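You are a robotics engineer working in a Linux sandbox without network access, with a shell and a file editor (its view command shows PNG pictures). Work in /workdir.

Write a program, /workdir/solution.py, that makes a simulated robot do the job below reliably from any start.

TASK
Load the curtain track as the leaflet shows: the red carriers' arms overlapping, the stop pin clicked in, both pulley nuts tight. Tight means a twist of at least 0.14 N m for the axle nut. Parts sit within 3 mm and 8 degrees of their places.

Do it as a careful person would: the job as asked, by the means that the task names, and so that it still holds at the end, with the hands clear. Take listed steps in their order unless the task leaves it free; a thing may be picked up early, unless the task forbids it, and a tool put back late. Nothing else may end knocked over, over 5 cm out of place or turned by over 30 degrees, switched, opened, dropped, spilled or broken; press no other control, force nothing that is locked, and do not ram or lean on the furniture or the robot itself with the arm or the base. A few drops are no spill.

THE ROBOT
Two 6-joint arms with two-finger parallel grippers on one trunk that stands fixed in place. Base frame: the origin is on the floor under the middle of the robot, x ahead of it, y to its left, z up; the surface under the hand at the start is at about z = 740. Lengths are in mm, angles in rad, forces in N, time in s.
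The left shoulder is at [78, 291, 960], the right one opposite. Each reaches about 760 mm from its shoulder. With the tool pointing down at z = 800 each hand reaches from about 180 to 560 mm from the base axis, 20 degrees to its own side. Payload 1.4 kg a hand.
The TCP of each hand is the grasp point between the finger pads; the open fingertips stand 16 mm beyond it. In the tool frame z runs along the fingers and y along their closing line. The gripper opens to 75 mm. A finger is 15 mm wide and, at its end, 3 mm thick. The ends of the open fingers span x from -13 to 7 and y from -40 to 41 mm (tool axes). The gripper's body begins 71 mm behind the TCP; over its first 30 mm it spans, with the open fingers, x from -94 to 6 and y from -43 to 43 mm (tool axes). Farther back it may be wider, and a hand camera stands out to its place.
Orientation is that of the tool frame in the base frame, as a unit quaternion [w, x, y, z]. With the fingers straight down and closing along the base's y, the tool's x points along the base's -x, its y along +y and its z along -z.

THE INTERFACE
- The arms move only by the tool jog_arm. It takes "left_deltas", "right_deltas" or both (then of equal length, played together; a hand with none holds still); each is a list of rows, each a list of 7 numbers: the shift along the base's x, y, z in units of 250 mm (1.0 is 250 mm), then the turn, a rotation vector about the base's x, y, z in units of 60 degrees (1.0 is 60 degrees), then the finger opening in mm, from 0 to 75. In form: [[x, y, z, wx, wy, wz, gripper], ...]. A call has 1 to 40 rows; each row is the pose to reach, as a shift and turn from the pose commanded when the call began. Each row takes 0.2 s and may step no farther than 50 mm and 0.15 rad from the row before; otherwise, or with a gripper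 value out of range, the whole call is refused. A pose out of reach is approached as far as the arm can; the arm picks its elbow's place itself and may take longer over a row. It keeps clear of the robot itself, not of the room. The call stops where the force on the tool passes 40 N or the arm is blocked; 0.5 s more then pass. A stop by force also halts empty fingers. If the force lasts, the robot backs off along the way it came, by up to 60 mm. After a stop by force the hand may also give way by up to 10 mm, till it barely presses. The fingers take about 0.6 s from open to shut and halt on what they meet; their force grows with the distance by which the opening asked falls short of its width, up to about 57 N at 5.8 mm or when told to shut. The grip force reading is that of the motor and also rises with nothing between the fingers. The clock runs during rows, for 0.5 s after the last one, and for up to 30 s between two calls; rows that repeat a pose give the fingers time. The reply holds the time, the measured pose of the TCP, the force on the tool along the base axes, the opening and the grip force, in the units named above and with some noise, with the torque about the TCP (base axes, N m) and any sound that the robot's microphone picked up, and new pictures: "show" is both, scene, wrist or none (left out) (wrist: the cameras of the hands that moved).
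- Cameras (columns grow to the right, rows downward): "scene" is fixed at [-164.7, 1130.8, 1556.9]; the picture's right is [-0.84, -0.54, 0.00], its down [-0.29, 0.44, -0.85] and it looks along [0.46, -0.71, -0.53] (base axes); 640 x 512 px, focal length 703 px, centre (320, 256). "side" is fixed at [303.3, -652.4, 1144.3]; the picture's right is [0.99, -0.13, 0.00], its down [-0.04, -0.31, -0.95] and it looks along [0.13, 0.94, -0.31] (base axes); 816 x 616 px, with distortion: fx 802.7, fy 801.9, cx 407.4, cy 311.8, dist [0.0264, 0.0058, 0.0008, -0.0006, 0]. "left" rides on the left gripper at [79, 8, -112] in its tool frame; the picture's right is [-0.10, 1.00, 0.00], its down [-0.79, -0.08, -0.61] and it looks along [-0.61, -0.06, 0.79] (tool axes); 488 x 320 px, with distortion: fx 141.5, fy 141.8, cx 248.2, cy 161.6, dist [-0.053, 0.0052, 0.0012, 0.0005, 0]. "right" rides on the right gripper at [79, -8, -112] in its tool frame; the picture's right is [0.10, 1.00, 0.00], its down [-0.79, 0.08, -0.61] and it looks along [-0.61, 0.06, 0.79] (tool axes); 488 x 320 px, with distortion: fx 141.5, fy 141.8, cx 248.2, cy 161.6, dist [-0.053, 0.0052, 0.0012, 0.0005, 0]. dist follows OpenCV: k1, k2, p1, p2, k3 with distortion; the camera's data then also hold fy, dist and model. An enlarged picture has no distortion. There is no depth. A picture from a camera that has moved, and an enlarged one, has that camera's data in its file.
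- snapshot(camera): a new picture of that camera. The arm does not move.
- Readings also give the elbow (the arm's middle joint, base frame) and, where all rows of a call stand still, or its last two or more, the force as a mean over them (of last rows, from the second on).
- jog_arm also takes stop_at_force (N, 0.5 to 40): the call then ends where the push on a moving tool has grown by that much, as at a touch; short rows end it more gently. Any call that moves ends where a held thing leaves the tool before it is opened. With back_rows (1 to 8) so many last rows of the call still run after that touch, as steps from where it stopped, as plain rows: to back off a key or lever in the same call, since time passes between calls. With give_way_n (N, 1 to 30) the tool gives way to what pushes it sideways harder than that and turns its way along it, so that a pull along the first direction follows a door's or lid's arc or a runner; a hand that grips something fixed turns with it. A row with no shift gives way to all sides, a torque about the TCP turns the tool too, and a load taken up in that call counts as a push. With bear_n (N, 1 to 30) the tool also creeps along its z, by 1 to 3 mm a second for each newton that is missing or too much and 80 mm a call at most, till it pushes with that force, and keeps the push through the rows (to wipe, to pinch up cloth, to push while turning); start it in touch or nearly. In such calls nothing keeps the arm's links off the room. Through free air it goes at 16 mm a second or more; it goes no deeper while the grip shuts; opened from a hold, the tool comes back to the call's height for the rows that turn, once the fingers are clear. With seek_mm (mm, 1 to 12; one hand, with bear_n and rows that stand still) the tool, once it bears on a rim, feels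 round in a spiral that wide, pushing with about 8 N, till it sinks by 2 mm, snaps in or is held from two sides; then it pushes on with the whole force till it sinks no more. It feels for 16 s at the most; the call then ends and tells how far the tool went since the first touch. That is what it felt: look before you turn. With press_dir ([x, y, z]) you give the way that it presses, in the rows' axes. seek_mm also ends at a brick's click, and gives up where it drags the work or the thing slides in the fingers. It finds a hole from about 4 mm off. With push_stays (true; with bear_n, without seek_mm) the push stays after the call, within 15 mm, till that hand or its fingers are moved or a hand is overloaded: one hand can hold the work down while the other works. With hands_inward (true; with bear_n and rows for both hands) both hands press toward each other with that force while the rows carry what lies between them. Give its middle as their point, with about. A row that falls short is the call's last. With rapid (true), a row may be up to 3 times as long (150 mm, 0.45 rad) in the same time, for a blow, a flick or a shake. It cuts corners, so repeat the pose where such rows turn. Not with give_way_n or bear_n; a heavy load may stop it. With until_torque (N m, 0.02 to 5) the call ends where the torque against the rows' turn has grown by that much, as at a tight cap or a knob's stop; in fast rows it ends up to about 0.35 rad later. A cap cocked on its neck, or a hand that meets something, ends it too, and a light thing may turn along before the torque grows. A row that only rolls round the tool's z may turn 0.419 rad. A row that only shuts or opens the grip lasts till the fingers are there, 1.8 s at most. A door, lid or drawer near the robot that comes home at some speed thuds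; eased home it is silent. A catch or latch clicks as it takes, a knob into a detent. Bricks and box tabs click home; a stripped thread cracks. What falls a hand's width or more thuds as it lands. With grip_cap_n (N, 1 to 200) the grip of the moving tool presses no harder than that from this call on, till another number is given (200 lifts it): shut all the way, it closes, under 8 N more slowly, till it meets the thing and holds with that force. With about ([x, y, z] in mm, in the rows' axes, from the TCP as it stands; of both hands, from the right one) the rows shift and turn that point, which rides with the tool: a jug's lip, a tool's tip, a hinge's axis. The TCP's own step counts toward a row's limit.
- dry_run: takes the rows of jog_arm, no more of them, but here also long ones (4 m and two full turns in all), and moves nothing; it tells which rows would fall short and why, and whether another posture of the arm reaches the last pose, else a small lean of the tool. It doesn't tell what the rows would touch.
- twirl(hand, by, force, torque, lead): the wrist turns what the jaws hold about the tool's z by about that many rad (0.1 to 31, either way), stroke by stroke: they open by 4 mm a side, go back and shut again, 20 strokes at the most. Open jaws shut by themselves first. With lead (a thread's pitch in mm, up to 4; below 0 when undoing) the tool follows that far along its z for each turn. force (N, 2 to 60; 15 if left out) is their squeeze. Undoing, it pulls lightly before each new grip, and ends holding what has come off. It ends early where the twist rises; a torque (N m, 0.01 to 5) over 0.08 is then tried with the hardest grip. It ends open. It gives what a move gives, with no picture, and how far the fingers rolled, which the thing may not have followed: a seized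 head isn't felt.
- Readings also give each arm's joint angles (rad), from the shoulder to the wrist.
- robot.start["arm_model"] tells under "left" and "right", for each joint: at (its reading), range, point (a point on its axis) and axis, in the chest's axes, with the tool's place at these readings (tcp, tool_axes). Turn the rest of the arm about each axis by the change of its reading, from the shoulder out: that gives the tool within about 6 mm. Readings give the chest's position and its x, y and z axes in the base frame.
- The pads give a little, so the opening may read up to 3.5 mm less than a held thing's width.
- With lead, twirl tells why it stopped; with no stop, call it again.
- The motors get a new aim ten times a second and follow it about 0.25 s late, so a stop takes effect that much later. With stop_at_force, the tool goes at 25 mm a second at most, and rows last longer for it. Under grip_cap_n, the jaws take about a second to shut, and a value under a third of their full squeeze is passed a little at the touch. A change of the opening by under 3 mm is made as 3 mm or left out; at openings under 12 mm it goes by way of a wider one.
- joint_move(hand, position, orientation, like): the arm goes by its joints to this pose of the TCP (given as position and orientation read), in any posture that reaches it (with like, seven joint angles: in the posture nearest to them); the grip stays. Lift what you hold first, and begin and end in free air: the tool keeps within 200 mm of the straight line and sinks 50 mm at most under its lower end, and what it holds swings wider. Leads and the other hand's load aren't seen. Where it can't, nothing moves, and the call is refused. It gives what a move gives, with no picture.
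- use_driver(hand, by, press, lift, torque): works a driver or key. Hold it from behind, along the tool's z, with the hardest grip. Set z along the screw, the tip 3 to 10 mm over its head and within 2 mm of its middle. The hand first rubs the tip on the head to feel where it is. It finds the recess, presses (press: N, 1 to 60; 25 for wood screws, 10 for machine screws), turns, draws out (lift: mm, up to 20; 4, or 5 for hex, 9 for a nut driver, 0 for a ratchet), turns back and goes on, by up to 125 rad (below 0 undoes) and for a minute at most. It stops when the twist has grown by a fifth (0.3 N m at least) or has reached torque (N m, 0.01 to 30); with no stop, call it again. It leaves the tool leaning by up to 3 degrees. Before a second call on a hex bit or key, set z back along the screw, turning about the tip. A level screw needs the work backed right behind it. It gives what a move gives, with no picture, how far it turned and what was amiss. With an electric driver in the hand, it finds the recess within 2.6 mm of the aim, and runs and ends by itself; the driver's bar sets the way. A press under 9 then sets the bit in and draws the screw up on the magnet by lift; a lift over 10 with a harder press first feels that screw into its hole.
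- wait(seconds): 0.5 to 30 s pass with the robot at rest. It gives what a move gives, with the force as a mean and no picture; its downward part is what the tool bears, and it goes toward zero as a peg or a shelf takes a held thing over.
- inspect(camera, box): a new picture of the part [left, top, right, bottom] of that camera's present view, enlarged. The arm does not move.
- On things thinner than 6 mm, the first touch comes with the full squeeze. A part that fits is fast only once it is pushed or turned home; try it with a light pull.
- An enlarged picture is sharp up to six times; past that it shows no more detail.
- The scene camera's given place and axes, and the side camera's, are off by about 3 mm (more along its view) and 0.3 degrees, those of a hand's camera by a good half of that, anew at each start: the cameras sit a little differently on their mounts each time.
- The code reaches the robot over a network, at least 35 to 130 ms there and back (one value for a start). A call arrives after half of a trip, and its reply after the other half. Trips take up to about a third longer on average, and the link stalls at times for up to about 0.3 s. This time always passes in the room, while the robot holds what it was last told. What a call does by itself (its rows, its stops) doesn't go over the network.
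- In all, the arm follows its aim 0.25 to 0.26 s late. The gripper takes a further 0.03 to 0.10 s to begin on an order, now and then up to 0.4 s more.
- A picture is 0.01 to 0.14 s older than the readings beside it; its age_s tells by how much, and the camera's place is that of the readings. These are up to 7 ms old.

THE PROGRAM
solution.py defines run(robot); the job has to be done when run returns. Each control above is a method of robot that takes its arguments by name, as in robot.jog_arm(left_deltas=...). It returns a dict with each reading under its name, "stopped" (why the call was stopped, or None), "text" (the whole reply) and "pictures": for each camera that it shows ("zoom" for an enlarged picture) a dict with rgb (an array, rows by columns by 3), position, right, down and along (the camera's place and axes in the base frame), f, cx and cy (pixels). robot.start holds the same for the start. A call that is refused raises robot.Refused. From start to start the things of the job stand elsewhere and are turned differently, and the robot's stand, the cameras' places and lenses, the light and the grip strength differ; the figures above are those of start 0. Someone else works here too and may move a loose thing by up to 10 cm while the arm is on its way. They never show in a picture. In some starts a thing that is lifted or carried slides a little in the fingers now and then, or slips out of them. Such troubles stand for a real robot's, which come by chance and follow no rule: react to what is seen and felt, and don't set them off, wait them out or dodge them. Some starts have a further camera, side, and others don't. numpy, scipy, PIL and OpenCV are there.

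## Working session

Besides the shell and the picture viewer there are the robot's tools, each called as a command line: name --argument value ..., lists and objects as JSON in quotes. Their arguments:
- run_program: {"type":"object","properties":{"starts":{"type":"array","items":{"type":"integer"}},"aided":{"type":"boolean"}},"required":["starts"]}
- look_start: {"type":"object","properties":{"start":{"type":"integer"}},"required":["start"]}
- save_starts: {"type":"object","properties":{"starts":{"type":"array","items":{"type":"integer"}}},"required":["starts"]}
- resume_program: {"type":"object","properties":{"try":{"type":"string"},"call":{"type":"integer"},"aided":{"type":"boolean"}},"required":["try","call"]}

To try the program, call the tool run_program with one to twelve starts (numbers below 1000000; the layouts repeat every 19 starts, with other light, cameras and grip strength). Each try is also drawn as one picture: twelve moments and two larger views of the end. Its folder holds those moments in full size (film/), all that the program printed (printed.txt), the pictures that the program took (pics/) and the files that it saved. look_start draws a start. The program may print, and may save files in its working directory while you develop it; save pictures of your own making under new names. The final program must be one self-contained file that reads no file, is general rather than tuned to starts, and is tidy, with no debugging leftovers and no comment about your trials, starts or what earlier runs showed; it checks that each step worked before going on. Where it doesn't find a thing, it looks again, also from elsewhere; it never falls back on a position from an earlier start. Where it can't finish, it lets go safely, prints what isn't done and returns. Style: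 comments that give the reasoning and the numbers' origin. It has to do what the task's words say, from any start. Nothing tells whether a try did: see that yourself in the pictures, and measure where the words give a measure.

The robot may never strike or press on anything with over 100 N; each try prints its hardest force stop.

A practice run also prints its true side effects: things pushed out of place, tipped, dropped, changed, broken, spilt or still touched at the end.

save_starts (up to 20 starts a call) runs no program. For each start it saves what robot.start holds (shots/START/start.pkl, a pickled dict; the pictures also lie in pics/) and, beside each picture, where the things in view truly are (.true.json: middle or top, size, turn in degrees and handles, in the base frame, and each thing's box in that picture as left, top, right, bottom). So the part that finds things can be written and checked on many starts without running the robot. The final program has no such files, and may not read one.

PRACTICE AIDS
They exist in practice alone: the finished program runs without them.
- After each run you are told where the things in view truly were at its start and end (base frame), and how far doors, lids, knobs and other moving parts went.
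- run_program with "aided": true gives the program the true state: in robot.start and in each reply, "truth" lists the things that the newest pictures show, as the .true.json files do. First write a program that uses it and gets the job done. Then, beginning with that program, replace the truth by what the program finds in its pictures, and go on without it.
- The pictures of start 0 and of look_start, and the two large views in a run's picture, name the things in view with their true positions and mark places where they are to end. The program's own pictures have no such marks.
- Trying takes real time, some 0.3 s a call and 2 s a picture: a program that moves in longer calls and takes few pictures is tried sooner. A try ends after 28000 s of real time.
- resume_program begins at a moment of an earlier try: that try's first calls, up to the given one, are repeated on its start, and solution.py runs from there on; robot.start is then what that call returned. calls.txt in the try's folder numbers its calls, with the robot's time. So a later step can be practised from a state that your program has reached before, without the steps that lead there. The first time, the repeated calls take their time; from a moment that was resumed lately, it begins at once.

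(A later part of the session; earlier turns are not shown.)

```bash
cd /workdir && cat src/40_arm.py
```

```text
# ---------------------------------------------------------------------------------------------
# An arm: its kinematics, where its hand truly is, and how to move it in spite of friction
# ---------------------------------------------------------------------------------------------

class Failure(Exception):
    """A step did not work."""


def tool(heading, lean):
    """The hand with its fingers closing level and their tips leaning out towards the heading."""
    return pose(turn=(0, 0, heading)) @ pose(turn=(0, np.pi - lean, 0))


class Chain:
    """The six joints as the arm's model tells them."""

    def __init__(self, model, chest):
        limits = np.array(model["range"], float)
        self.real = limits[:, 1] > limits[:, 0]  # one of the seven readings belongs to no joint
        self.low, self.high = limits[self.real].T
        self.low[2] = 0.24  # here the elbow is straight
        self.rest = np.array(model["at"], float)[self.real]
        self.points = np.array(model["point"], float)[self.real] + chest
        self.axes = unit(np.array(model["axis"], float)[self.real])
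        self.tool = pose(np.add(model["tcp"], chest), turn_of(np.array(model["tool_axes"], float).T))

    def frames(self, q):
        """The tool's pose, and a point and the direction of each joint's axis."""
        T, points, axes = np.eye(4), [], []
        for point, axis, angle in zip(self.points, self.axes, q - self.rest):
            points.append(apply(T, point))
            axes.append(T[:3, :3] @ axis)
            step = pose(turn=axis * angle)
            step[:3, 3] = point - step[:3, :3] @ point
            T = T @ step
        return T @ self.tool, np.array(points), np.array(axes)

    def pose(self, q):
        return self.frames(q)[0]

    def jacobian(self, q):
        T, points, axes = self.frames(q)
        return np.r_[np.cross(axes, T[:3, 3] - points).T, axes.T]

    def solve(self, target, q):
        """The joint angles near q that give the target, and whether they do."""
        lever = np.array([1, 1, 1, 200, 200, 200])  # mm that a radian counts for
        for _ in range(40):
            T = self.pose(q)
            miss = lever * np.r_[target[:3, 3] - T[:3, 3], turn_of(target @ inv(T))]
            if np.linalg.norm(miss) < 0.01:
                return q, True
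            J = lever[:, None] * self.jacobian(q)
            step = np.linalg.solve(J.T @ J + 20 * np.eye(6), J.T @ miss)
            ahead = np.clip(q + step * min(1, 0.4 / abs(step).max()), self.low, self.high)
            if abs(ahead - q).max() < 1e-6:
                break
            q = ahead
        return q, False

    def weight_torques(self, q):
        """Roughly what each joint bears (N m): 1 kg at the elbow, 1.3 at the wrist, 0.8 in the hand."""
        T, points, axes = self.frames(q)
        masses = ((2, 1.0, points[2]), (4, 1.3, points[4]), (5, 0.8, points[5] + 55 * T[:3, 2]))
        return sum(kg * 9.81e-3 * (np.cross(at - points, (0, 0, -1)) * axes).sum(1) * (np.arange(6) <= last)
                   for last, kg, at in masses)


class Calibration:
    """A Kalman filter for what parts the true hand from the readings; the hand camera feeds it."""

    # Six numbers a row, with their spread (mm, rad) before anything has been seen.
    SPREAD = np.array([[8, 8, 3, 0.004, 0.004, 0.02],               # the arm's base against the table
                       [0.03, 0.03, 0.03, 0.04, 0.04, 0.06],        # each joint's zero
                       [1e-4, 0.002, 0.003, 0.008, 0.008, 0.008],   # its sag for a N m
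                       [0.003, 1e-4, 1e-4, 0.002, 0.002, 0.002],    # its play
                       [1, 1, 1, 0.003, 0.003, 0.003],              # the hand on the wrist
                       [0.0025, 0.002, 0.002, 0.003, 0.004, 0.004]])  # the rest, which changes with posture
    PIVOT = pose((550, 200, TABLE_Z))

    def __init__(self, chain):
        self.chain = chain
        self.state = np.zeros(36)
        self.covariance = np.diag(self.SPREAD.ravel() ** 2)

    @property
    def first_play(self):
        return max(-self.state[18], 0)

    def joint_errors(self, q, drag, state):
        _, zero, sag, play, _, rest = state.reshape(6, 6)
        torques = self.chain.weight_torques(q)
        # Weight presses a link to one end of its play; the first link bears none and trails its motor.
        ends = np.r_[drag, np.tanh(20 * torques[1:])]
        return zero + sag * torques + play * ends + rest

    def ends(self, state):
        return self.PIVOT @ from_six(state[:6]) @ inv(self.PIVOT), from_six(state[24:30])

    def hand(self, q, drag, state=None):
        state = self.state if state is None else state
        base, wrist = self.ends(state)
        return base @ self.chain.pose(q + self.joint_errors(q, drag, state)) @ wrist

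    def joints(self, hand, seed):
        base, wrist = self.ends(self.state)
        true, reached = self.chain.solve(inv(base) @ hand @ inv(wrist), seed)
        q = true
        for _ in range(2):
            q = true - self.joint_errors(q, 0, self.state)
        return q, reached

    def slopes(self, q, drag, T):
        """How a thing at T seems shifted and turned, in its own axes, for an error in each number."""
        seen_from = inv(T) @ self.hand(q, drag)
        nudges = 0.01 * self.SPREAD.ravel()
        return np.array([to_six(seen_from @ inv(self.hand(q, drag, self.state + nudge)) @ T)
                         for nudge in np.diag(nudges)]).T / nudges

    def learn(self, q, drag, T, doubt, fit):
        """Takes in that a thing believed at T (with this covariance) was seen as in the fit."""
        in_hand = inv(self.hand(q, drag)) @ fit.T
        before = self.state
        for _ in range(3):  # the first errors are too large for one linear step
            G = self.slopes(q, drag, T)
            miss = to_six(inv(T) @ self.hand(q, drag) @ in_hand) + G @ (self.state - before)
            self.state = before + self.covariance @ G.T @ np.linalg.solve(G @ self.covariance @ G.T + doubt, miss)
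        information = np.linalg.solve(np.eye(6) + fit.information @ doubt, fit.information)
        self.covariance = np.linalg.inv(np.linalg.inv(self.covariance) + G.T @ information @ G)
        return self.hand(q, drag) @ in_hand

    def forget(self, share):
        """After a move, the part of the error that no model tells is that much less known."""
        keep = np.r_[np.ones(30), np.full(6, np.sqrt(1 - share))]
        self.state = self.state * keep
        self.covariance = self.covariance * np.outer(keep, keep)
        self.covariance[30:, 30:] += share * np.diag(self.SPREAD[5] ** 2)


class Arm:
    # Measured by slow sweeps and by pressing on the table: how far each joint trails its command for
    # friction (rad), its stiffness (N m / rad), and a swing that just frees it, with signs that let
    # the three parallel joints mostly cancel at the fingers.
    FRICTION = np.array([5, 18, 12, 12, 8, 8]) * 1e-3
    STIFFNESS = np.array([80, 80, 80, 13, 13, 13])
    TREMOR = np.array([0, 58, -72, 40, 0, 0]) * 1e-3
    SPARE = np.array([0.1, 0.1, 0.25, 0.1, 0.1, 0.1])  # kept from the joints' ends, for tremor and pushes
    PLAY = 0.003

    def __init__(self, robot, side):
        self.robot, self.side = robot, side
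        self.chain = Chain(robot.start["arm_model"][side], np.array(robot.start["chest position"], float))
        self.calibration = Calibration(self.chain)
        self.q = np.array(robot.start[side + "_joint angles"], float)[self.chain.real]
        self.drag, self.calibrated = 0.0, False
        self.read(robot.start)
        self.lens = View(robot.start["pictures"][side])
        self.mount = inv(self.reading) @ self.lens.T
        self.command, self.asked_opening = self.reading, 75.0
        self.trim = np.zeros(6)  # what has to be added to the commands for the joints to centre on them

    def read(self, reply):
        w, *xyz = reply[self.side + "_orientation"]
        self.reading = pose(reply[self.side + "_position"], Rotation.from_quat([*xyz, w]).as_rotvec())
        self.force = np.array(reply[self.side + "_contact_force"], float)
        self.torque = np.array(reply[self.side + "_wrist_torque"], float)
        self.opening = reply[self.side + "_opening"]
        # The pose is read far more finely than the joint angles, so they are worked out from it.
        q = self.chain.solve(self.reading, np.array(reply[self.side + "_joint angles"], float)[self.chain.real])[0]
        self.drag = np.clip(self.drag + (q[0] - self.q[0]) / self.PLAY, -1, 1)
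        self.calibration.forget(min(1, 0.15 + 2 * abs(q - self.q).max()))
        self.q = q

    @property
    def hand(self):
        return self.calibration.hand(self.q, self.drag)

    def joints_for(self, hand, seed=None, spare=1.0):
        """The joint angles for a pose of the true hand; None if it is out of easy reach."""
        q, reached = self.calibration.joints(hand, self.q if seed is None else seed)
        room = np.minimum(q - self.chain.low, self.chain.high - q)
        return q if reached and (room > spare * self.SPARE).all() else None

    def synchronise(self):
        """Rows count from the commanded pose, which no reading tells; a joint move sets it outright."""
        x, y, z, w = Rotation.from_matrix(self.reading[:3, :3]).as_quat()
        self.command = self.reading
        self.read(self.robot.joint_move(hand=self.side, position=self.reading[:3, 3].tolist(),
                                        orientation=[float(v) for v in (w, x, y, z)]))

    def send(self, rows, openings=None, **options):
        """Commands these joint angles and openings, one row every 0.2 s."""
        plan = [(self.command, self.asked_opening)]
        for q, opening in zip(rows, np.broadcast_to(self.asked_opening if openings is None else openings, len(rows))):
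            A, B = plan[-1][0], self.chain.pose(q + self.trim)
            step = to_six(inv(A) @ B)
            pieces = 1 + int(max(np.linalg.norm(step[:3]) / 49, np.linalg.norm(step[3:]) / 0.145))
            plan += [(between(A, B, (i + 1) / pieces), opening) for i in range(pieces)]
        for first in range(1, len(plan), 40):
            batch = plan[first:first + 40]
            deltas = [np.r_[(T[:3, 3] - self.command[:3, 3]) / 250, turn_of(T @ inv(self.command)) / (60 * DEG),
                            opening].tolist() for T, opening in batch]
            reply = self.robot.jog_arm(**{self.side + "_deltas": deltas}, **options)
            self.read(reply)
            self.command, self.asked_opening = batch[-1]
            if reply["stopped"]:
                self.command = self.reading
                raise Failure(f"the {self.side} arm was stopped: {reply['stopped']}")

    def path(self, waypoints, speed):
        """Joint angles along straight lines through the waypoints, starting and ending gently."""
        waypoints = [self.hand, *waypoints]
        # A turn counts with a lever of 330 mm, which keeps a row at 200 mm/s under its 0.15 rad.
        lengths = [max(np.linalg.norm(B[:3, 3] - A[:3, 3]), 330 * np.linalg.norm(turn_of(inv(A) @ B)), 1e-3)
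                   for A, B in zip(waypoints, waypoints[1:])]
        marks = np.r_[0, np.cumsum(lengths)]
        strides = np.r_[0.4, np.ones(int(marks[-1] / (0.2 * speed) + 0.2)), 0.4]
        stops = np.cumsum(strides) / strides.sum() * marks[-1]
        legs = np.minimum(np.searchsorted(marks, stops), len(lengths)) - 1
        return self.rows_for([between(*waypoints[leg:leg + 2], (stop - marks[leg]) / lengths[leg])
                              for stop, leg in zip(stops, legs)])

    def rows_for(self, hands):
        """Joint angles for these poses in turn; the first motor has to run ahead by its play."""
        rows, q, drag, play = [], self.q, self.drag, self.calibration.first_play
        link = q[0] - play * drag
        for hand in hands:
            q = self.joints_for(hand, q, spare=0.3)
            if q is None:
                raise Failure(f"the {self.side} arm cannot follow its path")
            if abs(q[0] - link) > 6e-4:
                drag, link = np.sign(q[0] - link), q[0]
            rows.append(np.r_[link + play * drag, q[1:]])
        return np.array(rows)

    def led(self, rows):
        """The commands that keep each joint on these rows although friction holds it back."""
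        return rows + self.FRICTION * np.tanh(np.diff(rows, axis=0, prepend=[self.q]) / 0.002)

    def bearing(self, q, down):
        """What has to be added to the commands for the hand to bear down with this force (N)."""
        return -down * 1e-3 * self.chain.jacobian(q)[2] / self.STIFFNESS

    def move(self, *waypoints, speed=170.0, opening=None, down=0.0):
        self.follow(self.path(waypoints, speed), opening, down)

    def follow(self, rows, opening=None, down=0.0):
        _S.setdefault("moves", []).append([self.side, self.q, rows, self.trim.copy(), self.asked_opening, down])  # DEV
        self.send([q + self.bearing(q, down) for q in self.led(rows)], opening)
        _S["moves"][-1] += [self.q, self.reading[:3, 3] - self.chain.pose(rows[-1])[:3, 3]]  # DEV
        note("  move", len(rows), self.reading[:3, 3] - self.chain.pose(rows[-1])[:3, 3], (self.q - rows[-1]) * 1000, self.force)  # DEV

    def shake_to(self, q, length=12):
        """A dying tremor frees the joints of their friction, so that they come to rest at q."""
        swings = np.linspace(1, 0, length) * (-1) ** np.arange(length)
        lead = (self.led(q[None])[0] - q) * (self.TREMOR == 0)
        self.send(q + swings[:, None] * self.TREMOR + (abs(swings) > 0.5)[:, None] * lead)

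    def settle(self, hand):
        """Brings the hand from close by to within a millimetre or two of a pose in free air."""
        q = self.path([hand], 100)[-1]
        self.shake_to(q)
        self.trim += 0.3 * (q - self.q)
        note("  settle", self.reading[:3, 3] - self.chain.pose(q)[:3, 3], (self.q - q) * 1000)  # DEV

    def fingers(self, opening, force=None):
        """Opens or shuts the fingers while the arm stays where it is, pushing on nothing."""
        self.send([self.q] * (3 if force else 1), opening, **({"grip_cap_n": force} if force else {}))
        note("  fingers", opening, self.opening)  # DEV

    def picture(self, points=None, margin=8.0):
        """A view from the hand camera: the whole, or enlarged to show the points with a margin (px)."""
        self.lens.T = self.hand @ self.mount
        if points is None:
            view = View(self.robot.snapshot(camera=self.side)["pictures"][self.side])
        else:
            view = enlarged(self.robot, self.side, self.lens, points, margin)
        view.T = self.lens.T
        return view
```

```bash
cd /workdir && cat src/50_bench.py src/90_run.py tools/harness.py
```

```text
# ---------------------------------------------------------------------------------------------
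# The bench: what is believed to stand where
# ---------------------------------------------------------------------------------------------

class Part:
    def __init__(self, shape, T):
        self.shape, self.T = shape, T
        self.fitted = False  # on or in the track
        self.holder = None   # the arm that holds it
        self.in_hand = None

    @property
    def body(self):
        return self.shape, self.holder.hand @ self.in_hand if self.holder else self.T


class Bench:
    FIXED = np.diag(np.array([0.05, 0.05, 0.05, 1e-4, 1e-4, 1e-4]) ** 2)

    def __init__(self, robot):
        self.robot = robot
        self.left, self.right = self.arms = Arm(robot, "left"), Arm(robot, "right")
        self.track = None
        self.parts = []

    def on_track(self, x, y, z, yaw=0.0):
        return self.track @ upright(x, y, z, yaw)

    def bodies(self, but=()):
        """The track and the parts."""
        return [(TRACK, self.track)] + [part.body for part in self.parts if part not in but]

    def hands(self):
        return [(hand_shape(round(arm.opening)), arm.hand) for arm in self.arms]

    def find_track(self):
        """Finds the track, lying across in front of the robot, with a fixed camera."""
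        poses = [upright(x, y, TABLE_Z, yaw) for x, y, yaw in grid((500, 600), (-50, 50, 150), steps(12, 2) * DEG)]
        for camera in [c for c in ("scene", "side") if c in self.robot.start["pictures"]] * 2:
            view = View(self.robot.snapshot(camera=camera)["pictures"][camera])
            reach = 70 * view.focal[0] / np.linalg.norm(view.eye - (550, 200, TABLE_Z))
            fits = []
            for T in search(view, TRACK, poses, reach, 1.5, keep=6):
                ray = apply(T, (0, CHANNEL_LENGTH / 2, LIP_Z)) - view.eye
                T = shifted(T, ray * (TABLE_Z - T[2, 3]) / ray[2])
                fits.append(Fit([view], TRACK, T, [20, 20, 0.1, 0.002, 0.002, 0.05], scales=(2, 1.5, 1, 0.7)))
            fit = max(fits, key=lambda f: f.support)
            note("track", camera, fit.T[:2, 3], yaw_of(fit.T), fit.support)  # DEV
            if fit.support > 0.58:
                self.track = upright(*fit.T[:2, 3], TABLE_Z, yaw_of(fit.T))
                return
        raise Failure("the track is not to be seen")

    def measure_mount(self, arm):
        """The camera sits a little off on the hand; the fingers in its picture tell by how much."""
        shape = hand_shape(round(arm.opening))
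        view = arm.picture(apply(arm.hand, grid((-20, 7), (-50, 50), (-28, 14))))
        fit = locate([view], shape, [arm.hand], [1.7, 1.7, 1.7, 0.003, 0.003, 0.003], reach=6)
        note("mount", arm.side, to_six(inv(arm.hand) @ fit.T), fit.support, fit=fit)  # DEV
        if fit.support > 0.6:
            arm.mount = inv(fit.T) @ view.T
        return fit.support > 0.6

    def sight_track(self, arm, views, first=False):
        """Corrects the arm's calibration by where the track shows in these views from its camera."""
        calibration, others = arm.calibration, self.bodies()[1:] + self.hands()
        G = calibration.slopes(arm.q, arm.drag, self.track)
        doubt = G @ calibration.covariance @ G.T + self.FIXED
        guesses, camera = [self.track], views[0].T
        if first:  # the hand may be up to some 8 degrees from its reading
            guesses += [camera @ pose((0, 0, z), (0, pan * DEG, roll * DEG)) @ inv(camera) @ self.track
                        for z, pan, roll in grid(steps(9, 9), steps(3, 3), steps(8, 2))]
        fit = locate(views, TRACK, guesses, doubt, 60 if first else 7, others, tries=8 if first else 2)
        note("sight", arm.side, to_six(inv(arm.hand) @ self.track @ inv(fit.T) @ arm.hand) * [1, 1, 1, 57, 57, 57], fit.support, fit.count, fit=fit)  # DEV
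        if fit.support < 0.5 or fit.count < 80:
            return False
        calibration.learn(arm.q, arm.drag, self.track, self.FIXED, fit)
        for view in views:
            view.T = arm.hand @ arm.mount
        return True

    def sight_part(self, arm, part, reach=14):
        """Measures a part from close by; False if it does not stand within reach of where it was."""
        view = arm.picture(apply(part.T, part.shape.corners), margin=reach + 4)
        calibration = arm.calibration
        own = np.diag(np.array([6, 6, 0.3, 0.003, 0.003, 0.2]) ** 2)
        G = calibration.slopes(arm.q, arm.drag, part.T)
        fit = locate([view], part.shape, [part.T], G @ calibration.covariance @ G.T + own, reach,
                     self.bodies(but=[part]) + self.hands())
        note("part", to_six(inv(part.T) @ fit.T) * [1, 1, 1, 57, 57, 57], fit.support, fit.count, fit=fit)  # DEV
        if fit.support < 0.45:
            return False
        seen = calibration.learn(arm.q, arm.drag, part.T, own, fit)
        part.T = upright(*seen[:2, 3], part.T[2, 3], yaw_of(seen))
        return True

    def sight_held(self, part, view, doubt=(2, 2, 2, 0.06, 0.06, 0.06)):
        """Measures how a part sits in the fingers."""
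        hand = part.holder.hand
        fit = locate([view], part.shape, [hand @ part.in_hand], doubt, 6, self.bodies(but=[part]) + self.hands())
        note("held", to_six(inv(hand @ part.in_hand) @ fit.T) * [1, 1, 1, 57, 57, 57], fit.support, fit.count, fit=fit)  # DEV
        if fit.support > 0.45:
            part.in_hand = inv(hand) @ fit.T
        return fit.support > 0.45

    def park(self, arm):
        """Takes a hand up and aside, out of the other's way."""
        arm.move(pose((300, 380 if arm is self.left else -380, 980)) @ tool(0, 0))

    def survey(self):
        """Looks the table over with both hand cameras and finds the loose parts."""
        spots = apply(self.track, grid(np.arange(-260, 60, 4), np.arange(-300, 620, 4), [0]))
        charts = []
        for arm, stations in ((self.right, ((-160, 200, 0), (-110, 140, 120))),
                              (self.left, ((260, 210, 0), (90, 200, 0), (220, 150, -110), (440, 200, 0)))):
            for y, z, heading in stations:
                choices = [self.on_track(x, y, z) @ tool(heading * DEG, 0) for x in range(-30 if heading else -130, -300, -15)]
                arm.move(next(T for T in choices if arm.joints_for(T) is not None), opening=75)
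                if not arm.calibrated:
                    self.measure_mount(arm)
                ahead = upright(*(arm.hand @ arm.mount)[:2, 3], TABLE_Z, heading * DEG)
                views = [arm.picture(), arm.picture(apply(ahead, grid((-20, 270), (-170, 170), (0, 40))), 0)]
                if self.sight_track(arm, views, first=not arm.calibrated):
                    arm.calibrated = True
                if arm.calibrated:
                    charts.append(Chart(views[1], spots, self.bodies(), self.hands()))
            self.park(arm)
        for shape, count, yaws in ((PIN, 1, [0]), (CARRIER, 2, steps(180, 15)), (PULLEY, 2, [0]),
                                   (GLIDER, 8, steps(90, 15)), (NUT, 2, [0])):
            height = PIN_IN_BLOCK_Z if shape is PIN else 0
            for T in spot(shape, count, charts, spots + (0, 0, height), np.array(yaws) * DEG):
                self.parts.append(Part(shape, T))
                if shape is PIN:
                    self.parts.append(Part(PIN_BLOCK, upright(*T[:2, 3], TABLE_Z, yaw_of(self.track))))
                    for chart in charts:
                        chart.blank(self.parts[-1].body)


def run(robot):
    b = restore("015_start6", 291, robot)
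    arm = b.left
    AY = 330
    part = max([p for p in b.parts if p.shape is NUT], key=lambda p: p.T[2, 3])
    z = 55.4
    part.holder, part.T = None, b.on_track(AXLE_X, AY, z)
    def at(z, az): return b.on_track(AXLE_X, AY, z + 3.5) @ tool(az * DEG, 36 * DEG) @ pose((-6, 0, -15))
    def height():
        v = arm.picture(apply(b.on_track(AXLE_X, AY, 0), grid((-25, 25), (-35, 35), (35, 90))), 0)
        b.sight_track(arm, [arm.picture(), v])
        f = locate([v], NUT, [part.T], [.5, .5, 2, .01, .01, .001], 4, b.bodies([part]) + b.hands())
        note("NUT", (inv(b.on_track(AXLE_X, AY, 0)) @ f.T)[:3, 3], f.support, fit=f)
        return f.T[2, 3] - TABLE_Z
    for k in range(0):
        arm.fingers(38)
        arm.move(at(z, 45))
        for i in range(3):
            if np.linalg.norm(arm.hand[:3, 3] - at(z, 45)[:3, 3]) < 2.2: break
            arm.move(at(z, 45))
        arm.fingers(0, 8)
        arm.move(at(z, -45), down=1)
        qc = arm.chain.solve(arm.command, arm.q)[0]
        note("STROKE", k, i, turn_of(arm.hand @ inv(at(z, -45))) / DEG, arm.force, arm.torque * 100, (qc - arm.q) * 1000)
        tight = arm.torque[2] > 0.12
        if k % 3 == 0 or tight: z = height(); part.T = b.on_track(AXLE_X, AY, z)
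        if tight: break
    for cap in (8, 12, 16, 22, 30, 45, 60):
        arm.fingers(38)
        arm.move(at(z, 10)); arm.settle(at(z + 1, 10))
        arm.fingers(0, cap)
        H = arm.hand; A = b.on_track(AXLE_X, AY, 0)
        for turn in (3, 8, 16):
            goal = A @ upright(0, 0, 0, -turn * DEG) @ inv(A) @ H
            try: arm.move(goal, speed=40)
            except Failure: break
            qc = arm.chain.solve(arm.command, arm.q)[0]
            M = [robot.wait(seconds=1)["left_wrist_torque"][2] for _ in range(3)]
            note("STROKE", cap, turn, _S['last']['left_finger_force'], turn_of(arm.hand @ inv(goal)) / DEG, arm.force, M, (qc - arm.q) * 1000)
        height()


# ---- development harness ----
import os, pickle, time, traceback
_S = dict(n=0, t=0.0, log=[], k=0, t0=time.time(), dir='.')
def _fmt(a):
    if isinstance(a, (float, np.floating)): return '%.2f' % a
    if isinstance(a, np.ndarray) and a.ndim == 1: return '[' + ' '.join('%.1f' % x for x in a) + ']'
    return str(a)
def note(*a, fit=None, view=None):
    name = ''
    if fit is not None or view is not None:
        os.makedirs(_S['dir'] + '/fits', exist_ok=True); ims = []
        for o in getattr(fit, 'outlines', []):
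            im = o.view.rgb.astype(np.uint8).copy(); w = o.misses(fit.T, 1)[1]
            for p, ww in zip(o.view.project(apply(fit.T, o.points)), w):
                cv2.circle(im, tuple(int(x) for x in np.round(p * 16)), 8, (255, 0, 255) if ww > .3 else (0, 255, 255), -1, cv2.LINE_AA, 4)
            ims.append(im)
        if view is not None: ims.append(view.rgb.astype(np.uint8))
        if ims:
            _S['k'] += 1; name = '#%d' % _S['k']
            h = max(i.shape[0] for i in ims)
            cv2.imwrite('%s/fits/%d.jpg' % (_S['dir'], _S['k']), np.hstack([np.pad(i, ((0, h - i.shape[0]), (0, 0), (0, 0)))[::-1 if i.shape[0] < 400 else 1, ::-1 if i.shape[0] < 400 else 1] for i in ims])[..., ::-1])
    with open(_S['dir'] + '/dev.txt', 'a') as f: print('%d %.0fs' % (_S['n'], _S['t']), *map(_fmt, a), name, file=f)
class _Robot:
    def __init__(s, r): s.__dict__.update(r=r, start=r.start, Refused=r.Refused)
    def __getattr__(s, n):
        if n.startswith('__'): raise AttributeError(n)
        def call(**k):
            _freeze(); _S['n'] += 1
            try: r = getattr(s.r, n)(**k)
            except s.Refused as e:
                _S['log'].append((n, k, str(e))); note('REFUSED', n, e); raise
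            _S['t'] = r.get('time', _S['t']); _S['last'] = r
            _S['log'].append((n, k, {**r, 'pictures': {c: {**p, 'rgb': None} for c, p in r.get('pictures', {}).items()}}))
            extra = [l for l in r['text'].splitlines() if not l.startswith(('time', 'left_', 'right_', 'chest', 'left joints', 'right joints'))]
            if n in ('jog_arm', 'joint_move') and extra and k.get('show') is None: note('TEXT', ' | '.join(extra)[:400])
            return r
        return call
_SHAPES = {k: v for k, v in globals().items() if isinstance(v, Shape)}
import io
def _freeze():
    class P(pickle.Pickler):
        def persistent_id(s, o):
            if isinstance(o, _Robot): return 'robot'
            if isinstance(o, type) and globals().get(o.__name__) is o and o.__module__ == Shape.__module__: return o.__name__
            if isinstance(o, Shape): return next(k for k, v in _SHAPES.items() if v is o)
            if isinstance(o, np.ndarray) and o.size > 20000: return 'DEG'
    if 'job' in _S:
        f = io.BytesIO(); P(f).dump(_S['job']); _S.setdefault('states', {})[_S['n']] = f.getvalue()
def restore(run, n, robot):
    class U(pickle.Unpickler):
        def persistent_load(s, k): return robot if k == 'robot' else globals()[k]
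    _S['job'] = U(io.BytesIO(pickle.load(open('/workdir/runs/%s/states.pkl' % run, 'rb'))[n])).load(); _S['n'] = n
    return _S['job']
_init = Bench.__init__
def _init2(s, *a): _init(s, *a); _S['job'] = s
Bench.__init__ = _init2
_run = run
def run(robot):
    cv2.setNumThreads(1)
    _S['log'].append(('start', {}, robot.start))
    try: _run(_Robot(robot))
    except Exception:
        note(traceback.format_exc()); print(traceback.format_exc()[-200:])
    finally:
        note('END real %.0f cpu %.0f' % (time.time() - _S['t0'], time.process_time()))
        if _S['dir'] == '.': pickle.dump(_S['log'], open('log.pkl', 'wb')); pickle.dump(_S.get('moves'), open('moves.pkl', 'wb')); _freeze(); pickle.dump(_S.get('states'), open('states.pkl', 'wb'))
```

```bash
cd /workdir && cat src/30_vision.py src/35_detect.py; cat /tmp/exp_runner.py; cat tools/dev.py tools/fake.py tools/fits.py
```

```text
# ---------------------------------------------------------------------------------------------
# Pictures, and fitting shapes to their edges
# ---------------------------------------------------------------------------------------------

class View:
    """A picture with its lens data and the pose T that the camera is believed to have had."""

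    def __init__(self, picture):
        self.rgb = np.asarray(picture["rgb"], np.float32)
        self.size = np.array(self.rgb.shape[1::-1])
        self.focal = np.array([picture["f"], picture.get("fy", picture["f"])], float)
        # The camera's data count from the picture's corner, arrays from the first pixel's middle.
        self.centre = np.array([picture["cx"], picture["cy"]], float) - 0.5
        self.dist = picture.get("dist")
        self.T = pose(picture["position"])
        axes = np.array([picture["right"], picture["down"], picture["along"]], float).T
        self.T[:3, :3] = Rotation.from_matrix(axes).as_matrix()

    @property
    def eye(self):
        return self.T[:3, 3]

    def project(self, points):
        local = (np.asarray(points, float) - self.eye) @ self.T[:3, :3]
        flat = np.clip(local[..., :2] / np.maximum(local[..., 2:], 1e-3), -4, 4)
        if self.dist is not None:
            k1, k2, p1, p2, k3 = self.dist
            x, y = flat[..., 0], flat[..., 1]
            r2 = x * x + y * y
            gain = 1 + r2 * (k1 + r2 * (k2 + r2 * k3))
            flat = np.stack([x * gain + 2 * p1 * x * y + p2 * (r2 + 2 * x * x),
                             y * gain + p1 * (r2 + 2 * y * y) + 2 * p2 * x * y], -1)
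        return flat * self.focal + self.centre

    def holds(self, pixels, margin=2):
        return ((pixels >= margin) & (pixels <= self.size - 1 - margin)).all(-1)


def sample(image, pixels):
    """The image's values at a two-dimensional array of pixel places."""
    return cv2.remap(image, pixels.astype(np.float32), None, cv2.INTER_LINEAR, borderMode=cv2.BORDER_REPLICATE)


class Outline:
    """Points on those edges of a posed shape that must show in a view, `spacing` pixels apart."""

    def __init__(self, view, shape, T, others=(), spacing=4.0):
        self.view = view
        ends = shape.edges
        to_eye = apply(inv(T), view.eye) - ends[:, 0]
        front = (ends[:, 2:] * to_eye[:, None]).sum(2) > 0
        shows = np.where(shape.smooth, front[:, 0] ^ front[:, 1], front.any(1))[shape.edge_of]
        edge, begin, span = shape.edge_of[shows], shape.begin[shows], shape.span[shows]
        a = view.project(apply(T, shape.on_edges(edge, begin)))
        b = view.project(apply(T, shape.on_edges(edge, begin + span)))
        length = np.linalg.norm(b - a, axis=1) * (view.holds(a) | view.holds(b))
        total = np.r_[0, np.cumsum(length)]
        marks = np.arange(spacing / 2, total[-1], spacing)
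        piece = np.searchsorted(total, marks) - 1
        edge, share = edge[piece], begin[piece] + span[piece] * (marks - total[piece]) / length[piece]
        points, tangents = shape.on_edges(edge, share), unit(ends[edge, 1] - ends[edge, 0])

        # A ray is cast just to either side: an edge shows if nothing hides it and its sides differ.
        to_point = apply(T, points) - view.eye
        distance = np.linalg.norm(to_point, axis=1)
        aside = 0.06 * unit(np.cross(to_point, tangents @ T[:3, :3].T))
        hits = cast([(shape, T), *others], view.eye, unit(np.r_[to_point - aside, to_point + aside]))
        depth, normal, paint, _ = (np.stack(np.split(h, 2)) for h in hits)
        step = abs(depth[0] - depth[1]) > 3
        differ = step | (paint[0] != paint[1]) | ((normal[0] * normal[1]).sum(1) < 0.6) | (edge >= shape.first_hole)
        keep = differ & (depth.min(0) > distance - 1.2) & view.holds(view.project(to_point + view.eye))
        self.edge, self.share = edge[keep], share[keep]
        self.points, self.tangents, self.paints = points[keep], tangents[keep], paint[:, keep]
        self.place(T)

    def __len__(self):
        return len(self.points)

    def place(self, T):
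        self.pixels = self.view.project(apply(T, self.points))
        self.along = unit(self.view.project(apply(T, self.points + 0.05 * self.tangents)) - self.pixels)
        self.across = np.c_[-self.along[:, 1], self.along[:, 0]]

    def find_edges(self, reach):
        """Notes the strongest changes of colour within `reach` pixels across each point."""
        offsets = np.arange(-np.ceil(reach) - 1.5, np.ceil(reach) + 1.6, 0.5)
        line = self.pixels[:, None] + offsets[:, None] * self.across[:, None]
        profile = np.mean([sample(self.view.rgb, line + s * self.along[:, None]) for s in (-1.5, -0.5, 0.5, 1.5)], 0)
        change = np.linalg.norm(profile[:, 3:] - profile[:, :-3], axis=2) / 1.5
        before, here, after = change[:, :-2], change[:, 1:-1], change[:, 2:]
        strength = np.where((here > before) & (here >= after), here, 0)
        place = offsets[1:-4] + 0.75 + 0.25 * (after - before) / np.maximum(2 * here - before - after, 1e-6)
        best = np.argsort(-strength, axis=1)[:, :4]
        strength = np.take_along_axis(strength, best, 1)
        self.found = np.where(strength > 0, np.take_along_axis(place, best, 1), 0)
        # Grain makes up to about 4 grey levels a pixel; a faint edge beside a strong one is its halo.
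        self.trust = np.clip((strength - 4) / 10, 0, 1) * np.sqrt(strength / (strength[:, :1] + 1e-6))

    def misses(self, T, scale):
        """For a pose: how far each point is from its likeliest edge, and that match's weight."""
        moved = ((self.view.project(apply(T, self.points)) - self.pixels) * self.across).sum(1)
        miss = self.found - moved[:, None]
        weight = self.trust * np.exp(-0.5 * (miss / scale) ** 2)
        rows, best = np.arange(len(miss)), weight.argmax(1)
        return miss[rows, best], weight[rows, best]

    def slopes(self, T):
        """Pixels across the edge for each small shift and turn of the shape in its own axes."""
        by_shift = np.stack([((self.view.project(apply(T, self.points + d)) - self.pixels) * self.across).sum(1)
                             for d in 0.01 * np.eye(3)], 1) / 0.01
        return np.c_[by_shift, np.cross(self.points, by_shift)]


class Fit:
    """The pose near a guess at which a shape's edges lie on the edges of the pictures.

    `doubt` is the guess's standard deviation (three shifts, three turns, in the shape's axes) or
    its covariance; `scales` are the tolerances of the rounds in pixels, from coarse to fine.
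    """

    def __init__(self, views, shape, guess, doubt, others=(), scales=(4, 2, 1, 0.7), start=None, spacing=4.0):
        doubt = np.asarray(doubt, float)
        prior = np.linalg.inv(doubt) if doubt.ndim == 2 else np.diag(doubt ** -2.0)
        self.T = guess if start is None else start
        self.information, self.support, self.count = np.zeros((6, 6)), 0.0, 0
        for round_, scale in enumerate(scales):
            if round_ in (0, len(scales) - 2):
                self.outlines = [o for o in (Outline(v, shape, self.T, others, spacing) for v in views) if len(o)]
            if not self.outlines:
                return
            for outline in self.outlines:
                outline.place(self.T)
                outline.find_edges(2.5 * scale + 1)
            slopes = np.concatenate([o.slopes(self.T) for o in self.outlines])
            for _ in range(6):
                miss, weight = np.concatenate([o.misses(self.T, scale) for o in self.outlines], 1)
                # Neighbouring points share their errors, so each counts for a fraction only.
                weighted = slopes.T * weight / (2 * scale) ** 2
                self.information = weighted @ slopes
                pull = weighted @ miss - prior @ to_six(inv(guess) @ self.T)
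                self.T = self.T @ from_six(np.linalg.solve(self.information + prior, pull))
            self.support, self.count = weight.mean(), len(weight)


def search(view, shape, poses, reach, blur, others=(), keep=3):
    """Slides each pose's outline across the picture by up to `reach` pixels; gives the best poses."""
    soft = cv2.GaussianBlur(view.rgb, (0, 0), blur)
    gain = np.hypot(blur, 0.8) / 8
    by_x, by_y = cv2.Sobel(soft, -1, 1, 0) * gain, cv2.Sobel(soft, -1, 0, 1) * gain
    # One map of edge strength for each of 12 directions; capped, so that faint edges count too.
    whole = np.sqrt((by_x ** 2 + by_y ** 2).sum(2))
    maps = []
    for angle in np.arange(12) * np.pi / 12:
        across = np.linalg.norm(by_x * np.cos(angle) + by_y * np.sin(angle), axis=2)
        maps.append((across / (whole + 1e-3)) ** 4 * whole / (whole + 8))
    maps = np.pad(np.array(maps, np.float32), ((0, 0), (1, 1), (1, 1)), constant_values=0.2)
    slides = grid(steps(reach, blur), steps(reach, blur))
    results = []
    for T in poses:
        outline = Outline(view, shape, T, others, spacing=3 * blur)
        if len(outline) < 8:
            continue
        which = np.round(np.arctan2(outline.across[:, 1], outline.across[:, 0]) * 12 / np.pi).astype(int) % 12
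        at = np.clip(np.round(outline.pixels + slides[:, None]).astype(int) + 1, 0, view.size + 1)
        score = maps[which, at[..., 1], at[..., 0]].mean(1)
        depth = np.median(apply(inv(view.T) @ T, outline.points)[:, 2])
        for _ in range(2):
            best = score.argmax()
            results.append((score[best], shifted(T, view.T[:3, :2] @ (slides[best] / view.focal) * depth)))
            score[np.linalg.norm(slides - slides[best], axis=1) < 4 * blur] = 0
    return [T for _, T in sorted(results, key=lambda r: -r[0])[:keep]]


def enlarged(robot, camera, view, points, margin):
    """A new picture of the part of a camera's view that holds the points, at most six times enlarged."""
    pixels = np.clip(view.project(points), 0, view.size)
    low, high = pixels.min(0) - margin, pixels.max(0) + margin
    half = np.clip(((high - low) / view.size).max(), 1 / 6, 0.9) * view.size / 2
    middle = np.clip((low + high) / 2, half, view.size - half)
    return View(robot.inspect(camera=camera, box=np.r_[middle - half, middle + half].tolist())["pictures"]["zoom"])


def locate(views, shape, guesses, doubt, reach, others=(), tries=2):
    """Searches the first view within `reach` mm of the guesses and fits the best finds to all views."""
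    view = views[0]
    distance = np.linalg.norm(apply(guesses[0], shape.skeleton) - view.eye, axis=1).min()
    reach *= view.focal[0] / distance
    blur = np.clip(reach / 25, 1.5, 4)
    starts = search(view, shape, guesses, reach, blur, others, keep=tries) or guesses[:1]
    fits = [Fit(views, shape, guesses[0], doubt, others, (1.6 * blur, 2, 1.3, 0.9), start) for start in starts]
    return max(fits, key=lambda fit: fit.support)


# ---------------------------------------------------------------------------------------------
# Spotting the loose parts by their colour
# ---------------------------------------------------------------------------------------------

# Ranges of log(red / green) and log(blue / green), counted from the table's own, which takes out the
# camera's colour cast. Brass glares, so its range runs up to white.
BARE = 0
COLOURS = {BARE: ((-0.04, 0.035), (-0.07, 0.045)), WHITE: ((0.06, 0.18), (-0.04, 0.13)),
           RED: ((0.45, 2), (-0.2, 0.3)), BLUE: ((-1, 0), (0.3, 2)),
           BRASS: ((0.06, 0.55), (-2, 0.14)), ORANGE: ((0.4, 1.3), (-1.5, -0.12))}


class Chart:
    """A view of the table, sorted by colour, in which things that are known already are blanked out."""

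    def __init__(self, view, spots, known, hands):
        self.view, self.known = view, list(known)
        self.free = np.ones(view.rgb.shape[:2], np.uint8)
        for body in known + hands:
            self.blank(body)
        levels = np.log(cv2.GaussianBlur(view.rgb, (0, 0), 0.7) + 6)
        self.chroma = levels[..., [0, 2]] - levels[..., 1:2]
        self.chroma -= np.median(self.at(self.chroma, spots)[self.at(self.free, spots) > 0], axis=0)

    def blank(self, body):
        shape, T = body
        for solid in shape.solids:
            corners = apply(T, solid.rings.reshape(-1, 3))
            if apply(inv(self.view.T), corners)[:, 2].min() > 0:
                hull = cv2.convexHull(np.round(self.view.project(corners)).astype(np.int32))
                cv2.fillConvexPoly(self.free, hull, 0)
                cv2.polylines(self.free, [hull], True, 0, 2)

    def at(self, image, points):
        """The image's values where the points show; zero outside it."""
        pixels = np.clip(np.round(self.view.project(points)).astype(int), -1, self.view.size)
        return np.pad(image, [(0, 1), (0, 1)] + [(0, 0)] * (image.ndim - 2))[pixels[..., 1], pixels[..., 0]]

    def shows(self, paint):
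        low, high = np.array(COLOURS[paint]).T
        return ((self.chroma > low) & (self.chroma < high)).all(2).astype(np.float32)

    def evidence(self, paint, points):
        """Its own colour speaks for a thing, bare table against it; anything else may be hiding it."""
        return self.at(self.shows(paint) * self.free - 2 * self.shows(BARE), points)


def spot(shape, count, charts, spots, yaws):
    """The poses of up to `count` things of this shape that stand on the given spots of the table."""
    paint = shape.solids[-1].paint
    probes = np.concatenate([s.centre + 0.7 * (s.rings[:, ::s.rings.shape[1] // 4].reshape(-1, 3) - s.centre)
                             for s in shape.solids if s.paint == paint and s.crisp])
    turns = [upright(0, 0, 0, yaw) for yaw in yaws]
    crown = spots + (0, 0, shape.high[2] - 4)
    spots = spots[sum(c.evidence(paint, crown[:, None] + circle(7, 0, corners=8)).max(1) for c in charts) > 0]
    # The leaflet and the floor may be as pale as a glider, but they have no bare table round them.
    around = sum(c.at(c.shows(BARE), spots[:, None] + circle(30, 0, corners=12)) for c in charts)
    spots = spots[(around > 0).mean(1) > 0.4]
    found = []
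    for _ in range(count + 6):
        if len(found) == count or not len(spots):
            break
        points = spots[:, None, None] + np.array([apply(turn, probes) for turn in turns])
        votes = np.array([chart.evidence(paint, points).mean(2) for chart in charts])
        where, turn = np.unravel_index(votes.sum(0).argmax(), votes.shape[1:])
        if votes[:, where, turn].sum() < 0.5:
            break
        guess = shifted(turns[turn], spots[where])
        witnesses = [charts[i] for i in np.argsort(-votes[:, where, turn])[:3] if votes[i, where, turn] > 0]
        nudges = np.array([0, 30, -30, 60, -60, 90]) * DEG if len(yaws) > 1 else [0]
        fit = max((Fit([chart.view for chart in witnesses], shape, guess @ upright(0, 0, 0, nudge),
                       [5, 5, 1, 0.004, 0.004, 0.3], witnesses[0].known, (4, 2.5, 1.6, 1.2, 0.9), spacing=3)
                   for nudge in nudges), key=lambda f: f.support)
        note("spot", paint, fit.T[:3, 3], yaw_of(fit.T) / DEG, votes[:, where, turn].sum(), fit.support)  # DEV
        spots = spots[np.linalg.norm(spots - spots[where], axis=1) > (22 if fit.support > 0.5 else 8)]
        if fit.support > 0.5:
            found.append(upright(*fit.T[:2, 3], guess[2, 3], yaw_of(fit.T)))
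            for chart in charts:
                chart.blank((shape, fit.T))
                chart.known.append((shape, fit.T))
    return found


def run(robot):
    b = Bench(robot)
    for arm in b.arms:
        arm.synchronise()
        b.park(arm)
    b.find_track()
    b.survey()
    arm = b.left
    G = sorted([p for p in b.parts if p.shape is GLIDER], key=lambda p: -p.T[1, 3])
    C = sorted([p for p in b.parts if p.shape is CARRIER], key=lambda p: abs(wrap(yaw_of(p.T))))
    def where(p): return to_six(inv(b.track @ upright(0, 0, 0, flip)) @ p.body[1]) * [1, 1, 1, 57, 57, 57]
    force = 20
    for part, Y, mode in zip(G[:3] + C, (344.2, 313.4, 282.6, 244.8, 200), 'abcab'):
        if part.shape is GLIDER: part.T = upright(*part.T[:3, 3], wrap(yaw_of(part.T), np.pi))
        flip = np.pi if abs(wrap(yaw_of(part.T))) > 1.57 else 0
        L = 30 if part.shape is GLIDER else 44
        def grasp(): return pose(apply(part.T, (0, 0, EYE_Z))) @ tool(wrap(yaw_of(part.T), np.pi), 38 * DEG) @ pose((1, 0, -6 if L == 30 else -8))
        arm.move(shifted(grasp(), (0, 0, 90)), shifted(grasp(), (0, 0, 35)), opening=36)
        b.sight_track(arm, [arm.picture()])
        if not b.sight_part(arm, part): continue
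        arm.move(grasp(), speed=50)
        b.sight_part(arm, part, 6)
        note("grasp err", to_six(inv(grasp()) @ arm.hand) * [1, 1, 1, 57, 57, 57])
        arm.move(grasp(), speed=50)
        note("grasp err", to_six(inv(grasp()) @ arm.hand) * [1, 1, 1, 57, 57, 57])
        arm.fingers(0, force)
        part.holder, part.in_hand = arm, inv(arm.hand) @ part.T
        arm.move(shifted(arm.hand, (0, 0, 80)), speed=100)
        b.sight_held(part, arm.picture(apply(part.body[1], part.shape.corners)))
        def at(y, z): return b.on_track(0, y, FLOOR_Z + z, flip) @ inv(part.in_hand)
        def look(y):
            v = arm.picture(apply(b.track, grid((-17, 17), (y - 45, y + 60), (30, 95))), 0)
            b.sight_track(arm, [arm.picture(), v]); b.sight_held(part, v, (1, 1, 1, .03, .03, .03)); note("AT", where(part))
        y0 = -L / 2 - 5
        arm.move(at(y0, 40), at(y0, 15))
        look(y0)
        arm.move(at(y0, -2), speed=30)
        look(y0)
        arm.move(at(y0 + 12, -2), speed=20)
        look(y0)
        arm.move(at(25, -1), speed=30)
        look(25)
        note("MODE", mode)
        if mode != 'a': arm.fingers(24)
        def go(y, **k):
            if mode == 'a': arm.move(b.on_track(0, y, FLOOR_Z + 7.5) @ pose(turn=(2 * DEG, 0, 0)) @ upright(0, 0, -6.75, flip) @ inv(part.in_hand), **k)
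            else: arm.move(at(y, 0 if mode == 'b' else -11), **k)
        for y in np.linspace(25, Y - 8, 9)[1:]:
            go(y, speed=50)
            if arm.force[1] < -4: Y = where(part)[1]; break
        look(Y)
        go(Y, speed=20)
        look(Y)
        arm.fingers(27)
        part.T, part.holder = part.body[1], None
        part.T = b.on_track(0, (inv(b.track) @ part.T)[1, 3], FLOOR_Z, flip)
        arm.move(shifted(arm.hand, (0, 0, 40)), speed=60)
        b.sight_track(arm, [arm.picture()])
        b.sight_part(arm, part, 8); note("FINAL", Y, where(part))
    b.park(arm)
import glob,json,pickle,sys,os
_src=''.join(open(f).read() for f in sorted(glob.glob('/workdir/src/[0-8]*.py')))
open('/tmp/lib_%d.py'%os.getpid(),'w').write(_src)
exec(compile(_src,'/tmp/lib_%d.py'%os.getpid(),'exec'))
from PIL import Image
np.set_printoptions(precision=2,suppress=True,linewidth=200)
def loadpic(f):
    c=json.load(open(f[:-4]+'.json'));c['rgb']=np.array(Image.open(f).convert('RGB'));return View(c)
def draw(view,bodies,others=(),k=2,col=(255,0,255)):
    im=cv2.resize(view.rgb.astype(np.uint8),None,fx=k,fy=k,interpolation=cv2.INTER_CUBIC)
    for i,(s,T) in enumerate(bodies):
        o=Outline(view,s,T,list(others)+[b for j,b in enumerate(bodies) if j!=i],spacing=7/k)
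        for p in o.pixels: cv2.circle(im,tuple(int(x) for x in np.round(((p+.5)*k-.5)*16)),14,col,-1,cv2.LINE_AA,4)
    return im
def sheet(ims,cols,out='/workdir/pics/m.png',labels=None):
    h=max(i.shape[0] for i in ims);w=max(i.shape[1] for i in ims)
    W=np.zeros((h*((len(ims)+cols-1)//cols),w*cols,3),np.uint8)
    for k,i in enumerate(ims):
        i=np.ascontiguousarray(i).astype(np.uint8)
        if labels: cv2.putText(i,str(labels[k]),(3,14),0,0.45,(0,0,0),3);cv2.putText(i,str(labels[k]),(3,14),0,0.45,(255,255,0),1)
        W[k//cols*h:k//cols*h+i.shape[0],k%cols*w:k%cols*w+i.shape[1]]=i
    Image.fromarray(W).save(out)
def truth(s):
    T={}
    for f in glob.glob(f'/workdir/shots/{s%19}/pics/*.true.json'):
        for t in json.load(open(f))['things']: T[(t['name'],tuple(t['centre']))]=t
    return list(T.values())
def note(*a,**k): pass
KIND={'curtain glider':GLIDER,'master carrier':CARRIER,'cord pulley':PULLEY,'axle nut':NUT,'stop pin':PIN}
def world(s,track=None):
    B=[];D=np.eye(4) if track is None else track@inv(upright(577,95.5 if s%19==17 else 45.5,740))
    for t in truth(s):
        T=upright(*t['centre'][:2],t['foot_top_z'][0],(t['yaw']+90)*DEG)
        if 'carrier' in t['name']: T=T@pose((0,12,0))
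        if t['name'] in KIND: B.append((KIND[t['name']],D@T))
    return B
def survey(d):
    track,out=pickle.load(open(d+'/survey.pkl','rb'));R=[]
    for vs,hs in out:
        V=[]
        for x in vs:
            v=View.__new__(View);v.__dict__.update(x);v.rgb=v.rgb.astype(np.float32);v.hands=[(hand_shape(75),h) for h in hs];V.append(v)
        R.append(V)
    return track,R
class _R:
    def __init__(s,n): s.start=pickle.load(open(f'/workdir/shots/{n}/start.pkl','rb'))
def bench(n):
    b=Bench(_R(n));b.track=upright(577,95.5 if n==17 else 45.5,740);b.parts=[Part(*x) for x in world(n)];return b
"""a kinematic stand-in for the robot: catches slips of the pen before a real try"""
import sys;sys.path.insert(0,'/workdir/tools')
from replay import *
from scipy.spatial.transform import Rotation as Rot
G=load('/workdir/solution.py');globals().update({k:v for k,v in G.items() if not k.startswith('_')})
class F:
    class Refused(Exception): pass
    def __init__(s,n):
        s.start=pickle.load(open(f'/workdir/shots/{n}/start.pkl','rb'));s.A={h:Arm(s,h) for h in('left','right')};s.r=dict(s.start,pictures={},text='',stopped=None)
    def joint_move(s,**k): return dict(s.r)
    def jog_arm(s,**k):
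        for h,a in s.A.items():
            rows=k.get(h+'_deltas')
            if rows is None: continue
            P=a.command
            for r in rows:
                T=pose(turn=np.array(r[3:6])*np.pi/3)@a.command;T[:3,3]=a.command[:3,3]+250*np.array(r[:3])
                assert np.linalg.norm(T[:3,3]-P[:3,3])<50 and np.linalg.norm(turn_of(inv(P)@T))<.15,(T[:3,3]-P[:3,3],turn_of(inv(P)@T));P=T
                a.q,ok=a.chain.solve(T,a.q);assert ok
            a.command=T;x=Rot.from_matrix(T[:3,:3]).as_quat()
            s.r.update({h+'_position':T[:3,3].tolist(),h+'_orientation':[x[3],*x[:3]],h+'_joint angles':np.insert(a.q,2,0).tolist(),h+'_opening':r[6]})
        return dict(s.r)
    def snapshot(s,camera): return dict(text='',pictures={camera:s.start['pictures'][camera]})
    def inspect(s,camera,box): return dict(text='',pictures={'zoom':s.start['pictures'][camera]})
G['run'](F(int(sys.argv[1])));print(open('/tmp/rp/dev.txt').read()[-3000:])
"""fits.py run cols [width] n n n ... -> pics/m.png"""
import sys;sys.path.insert(0,'/workdir/tools')
from dev import *
d=sys.argv[1];d=d if d[0]=='/' else glob.glob('/workdir/runs/'+d.replace('_','_start'))[0];cols=int(sys.argv[2]);ims=[];names=[]
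for n in sys.argv[3:]:
    im=np.array(Image.open(f"{d}/fits/{n.rstrip('ab')}.jpg"))
    if n[-1] in 'ab': im=im[:,:488] if n[-1]=='a' else im[:,-488:]
    ims.append(im);names.append(n)
sheet(ims,cols,labels=names)
```

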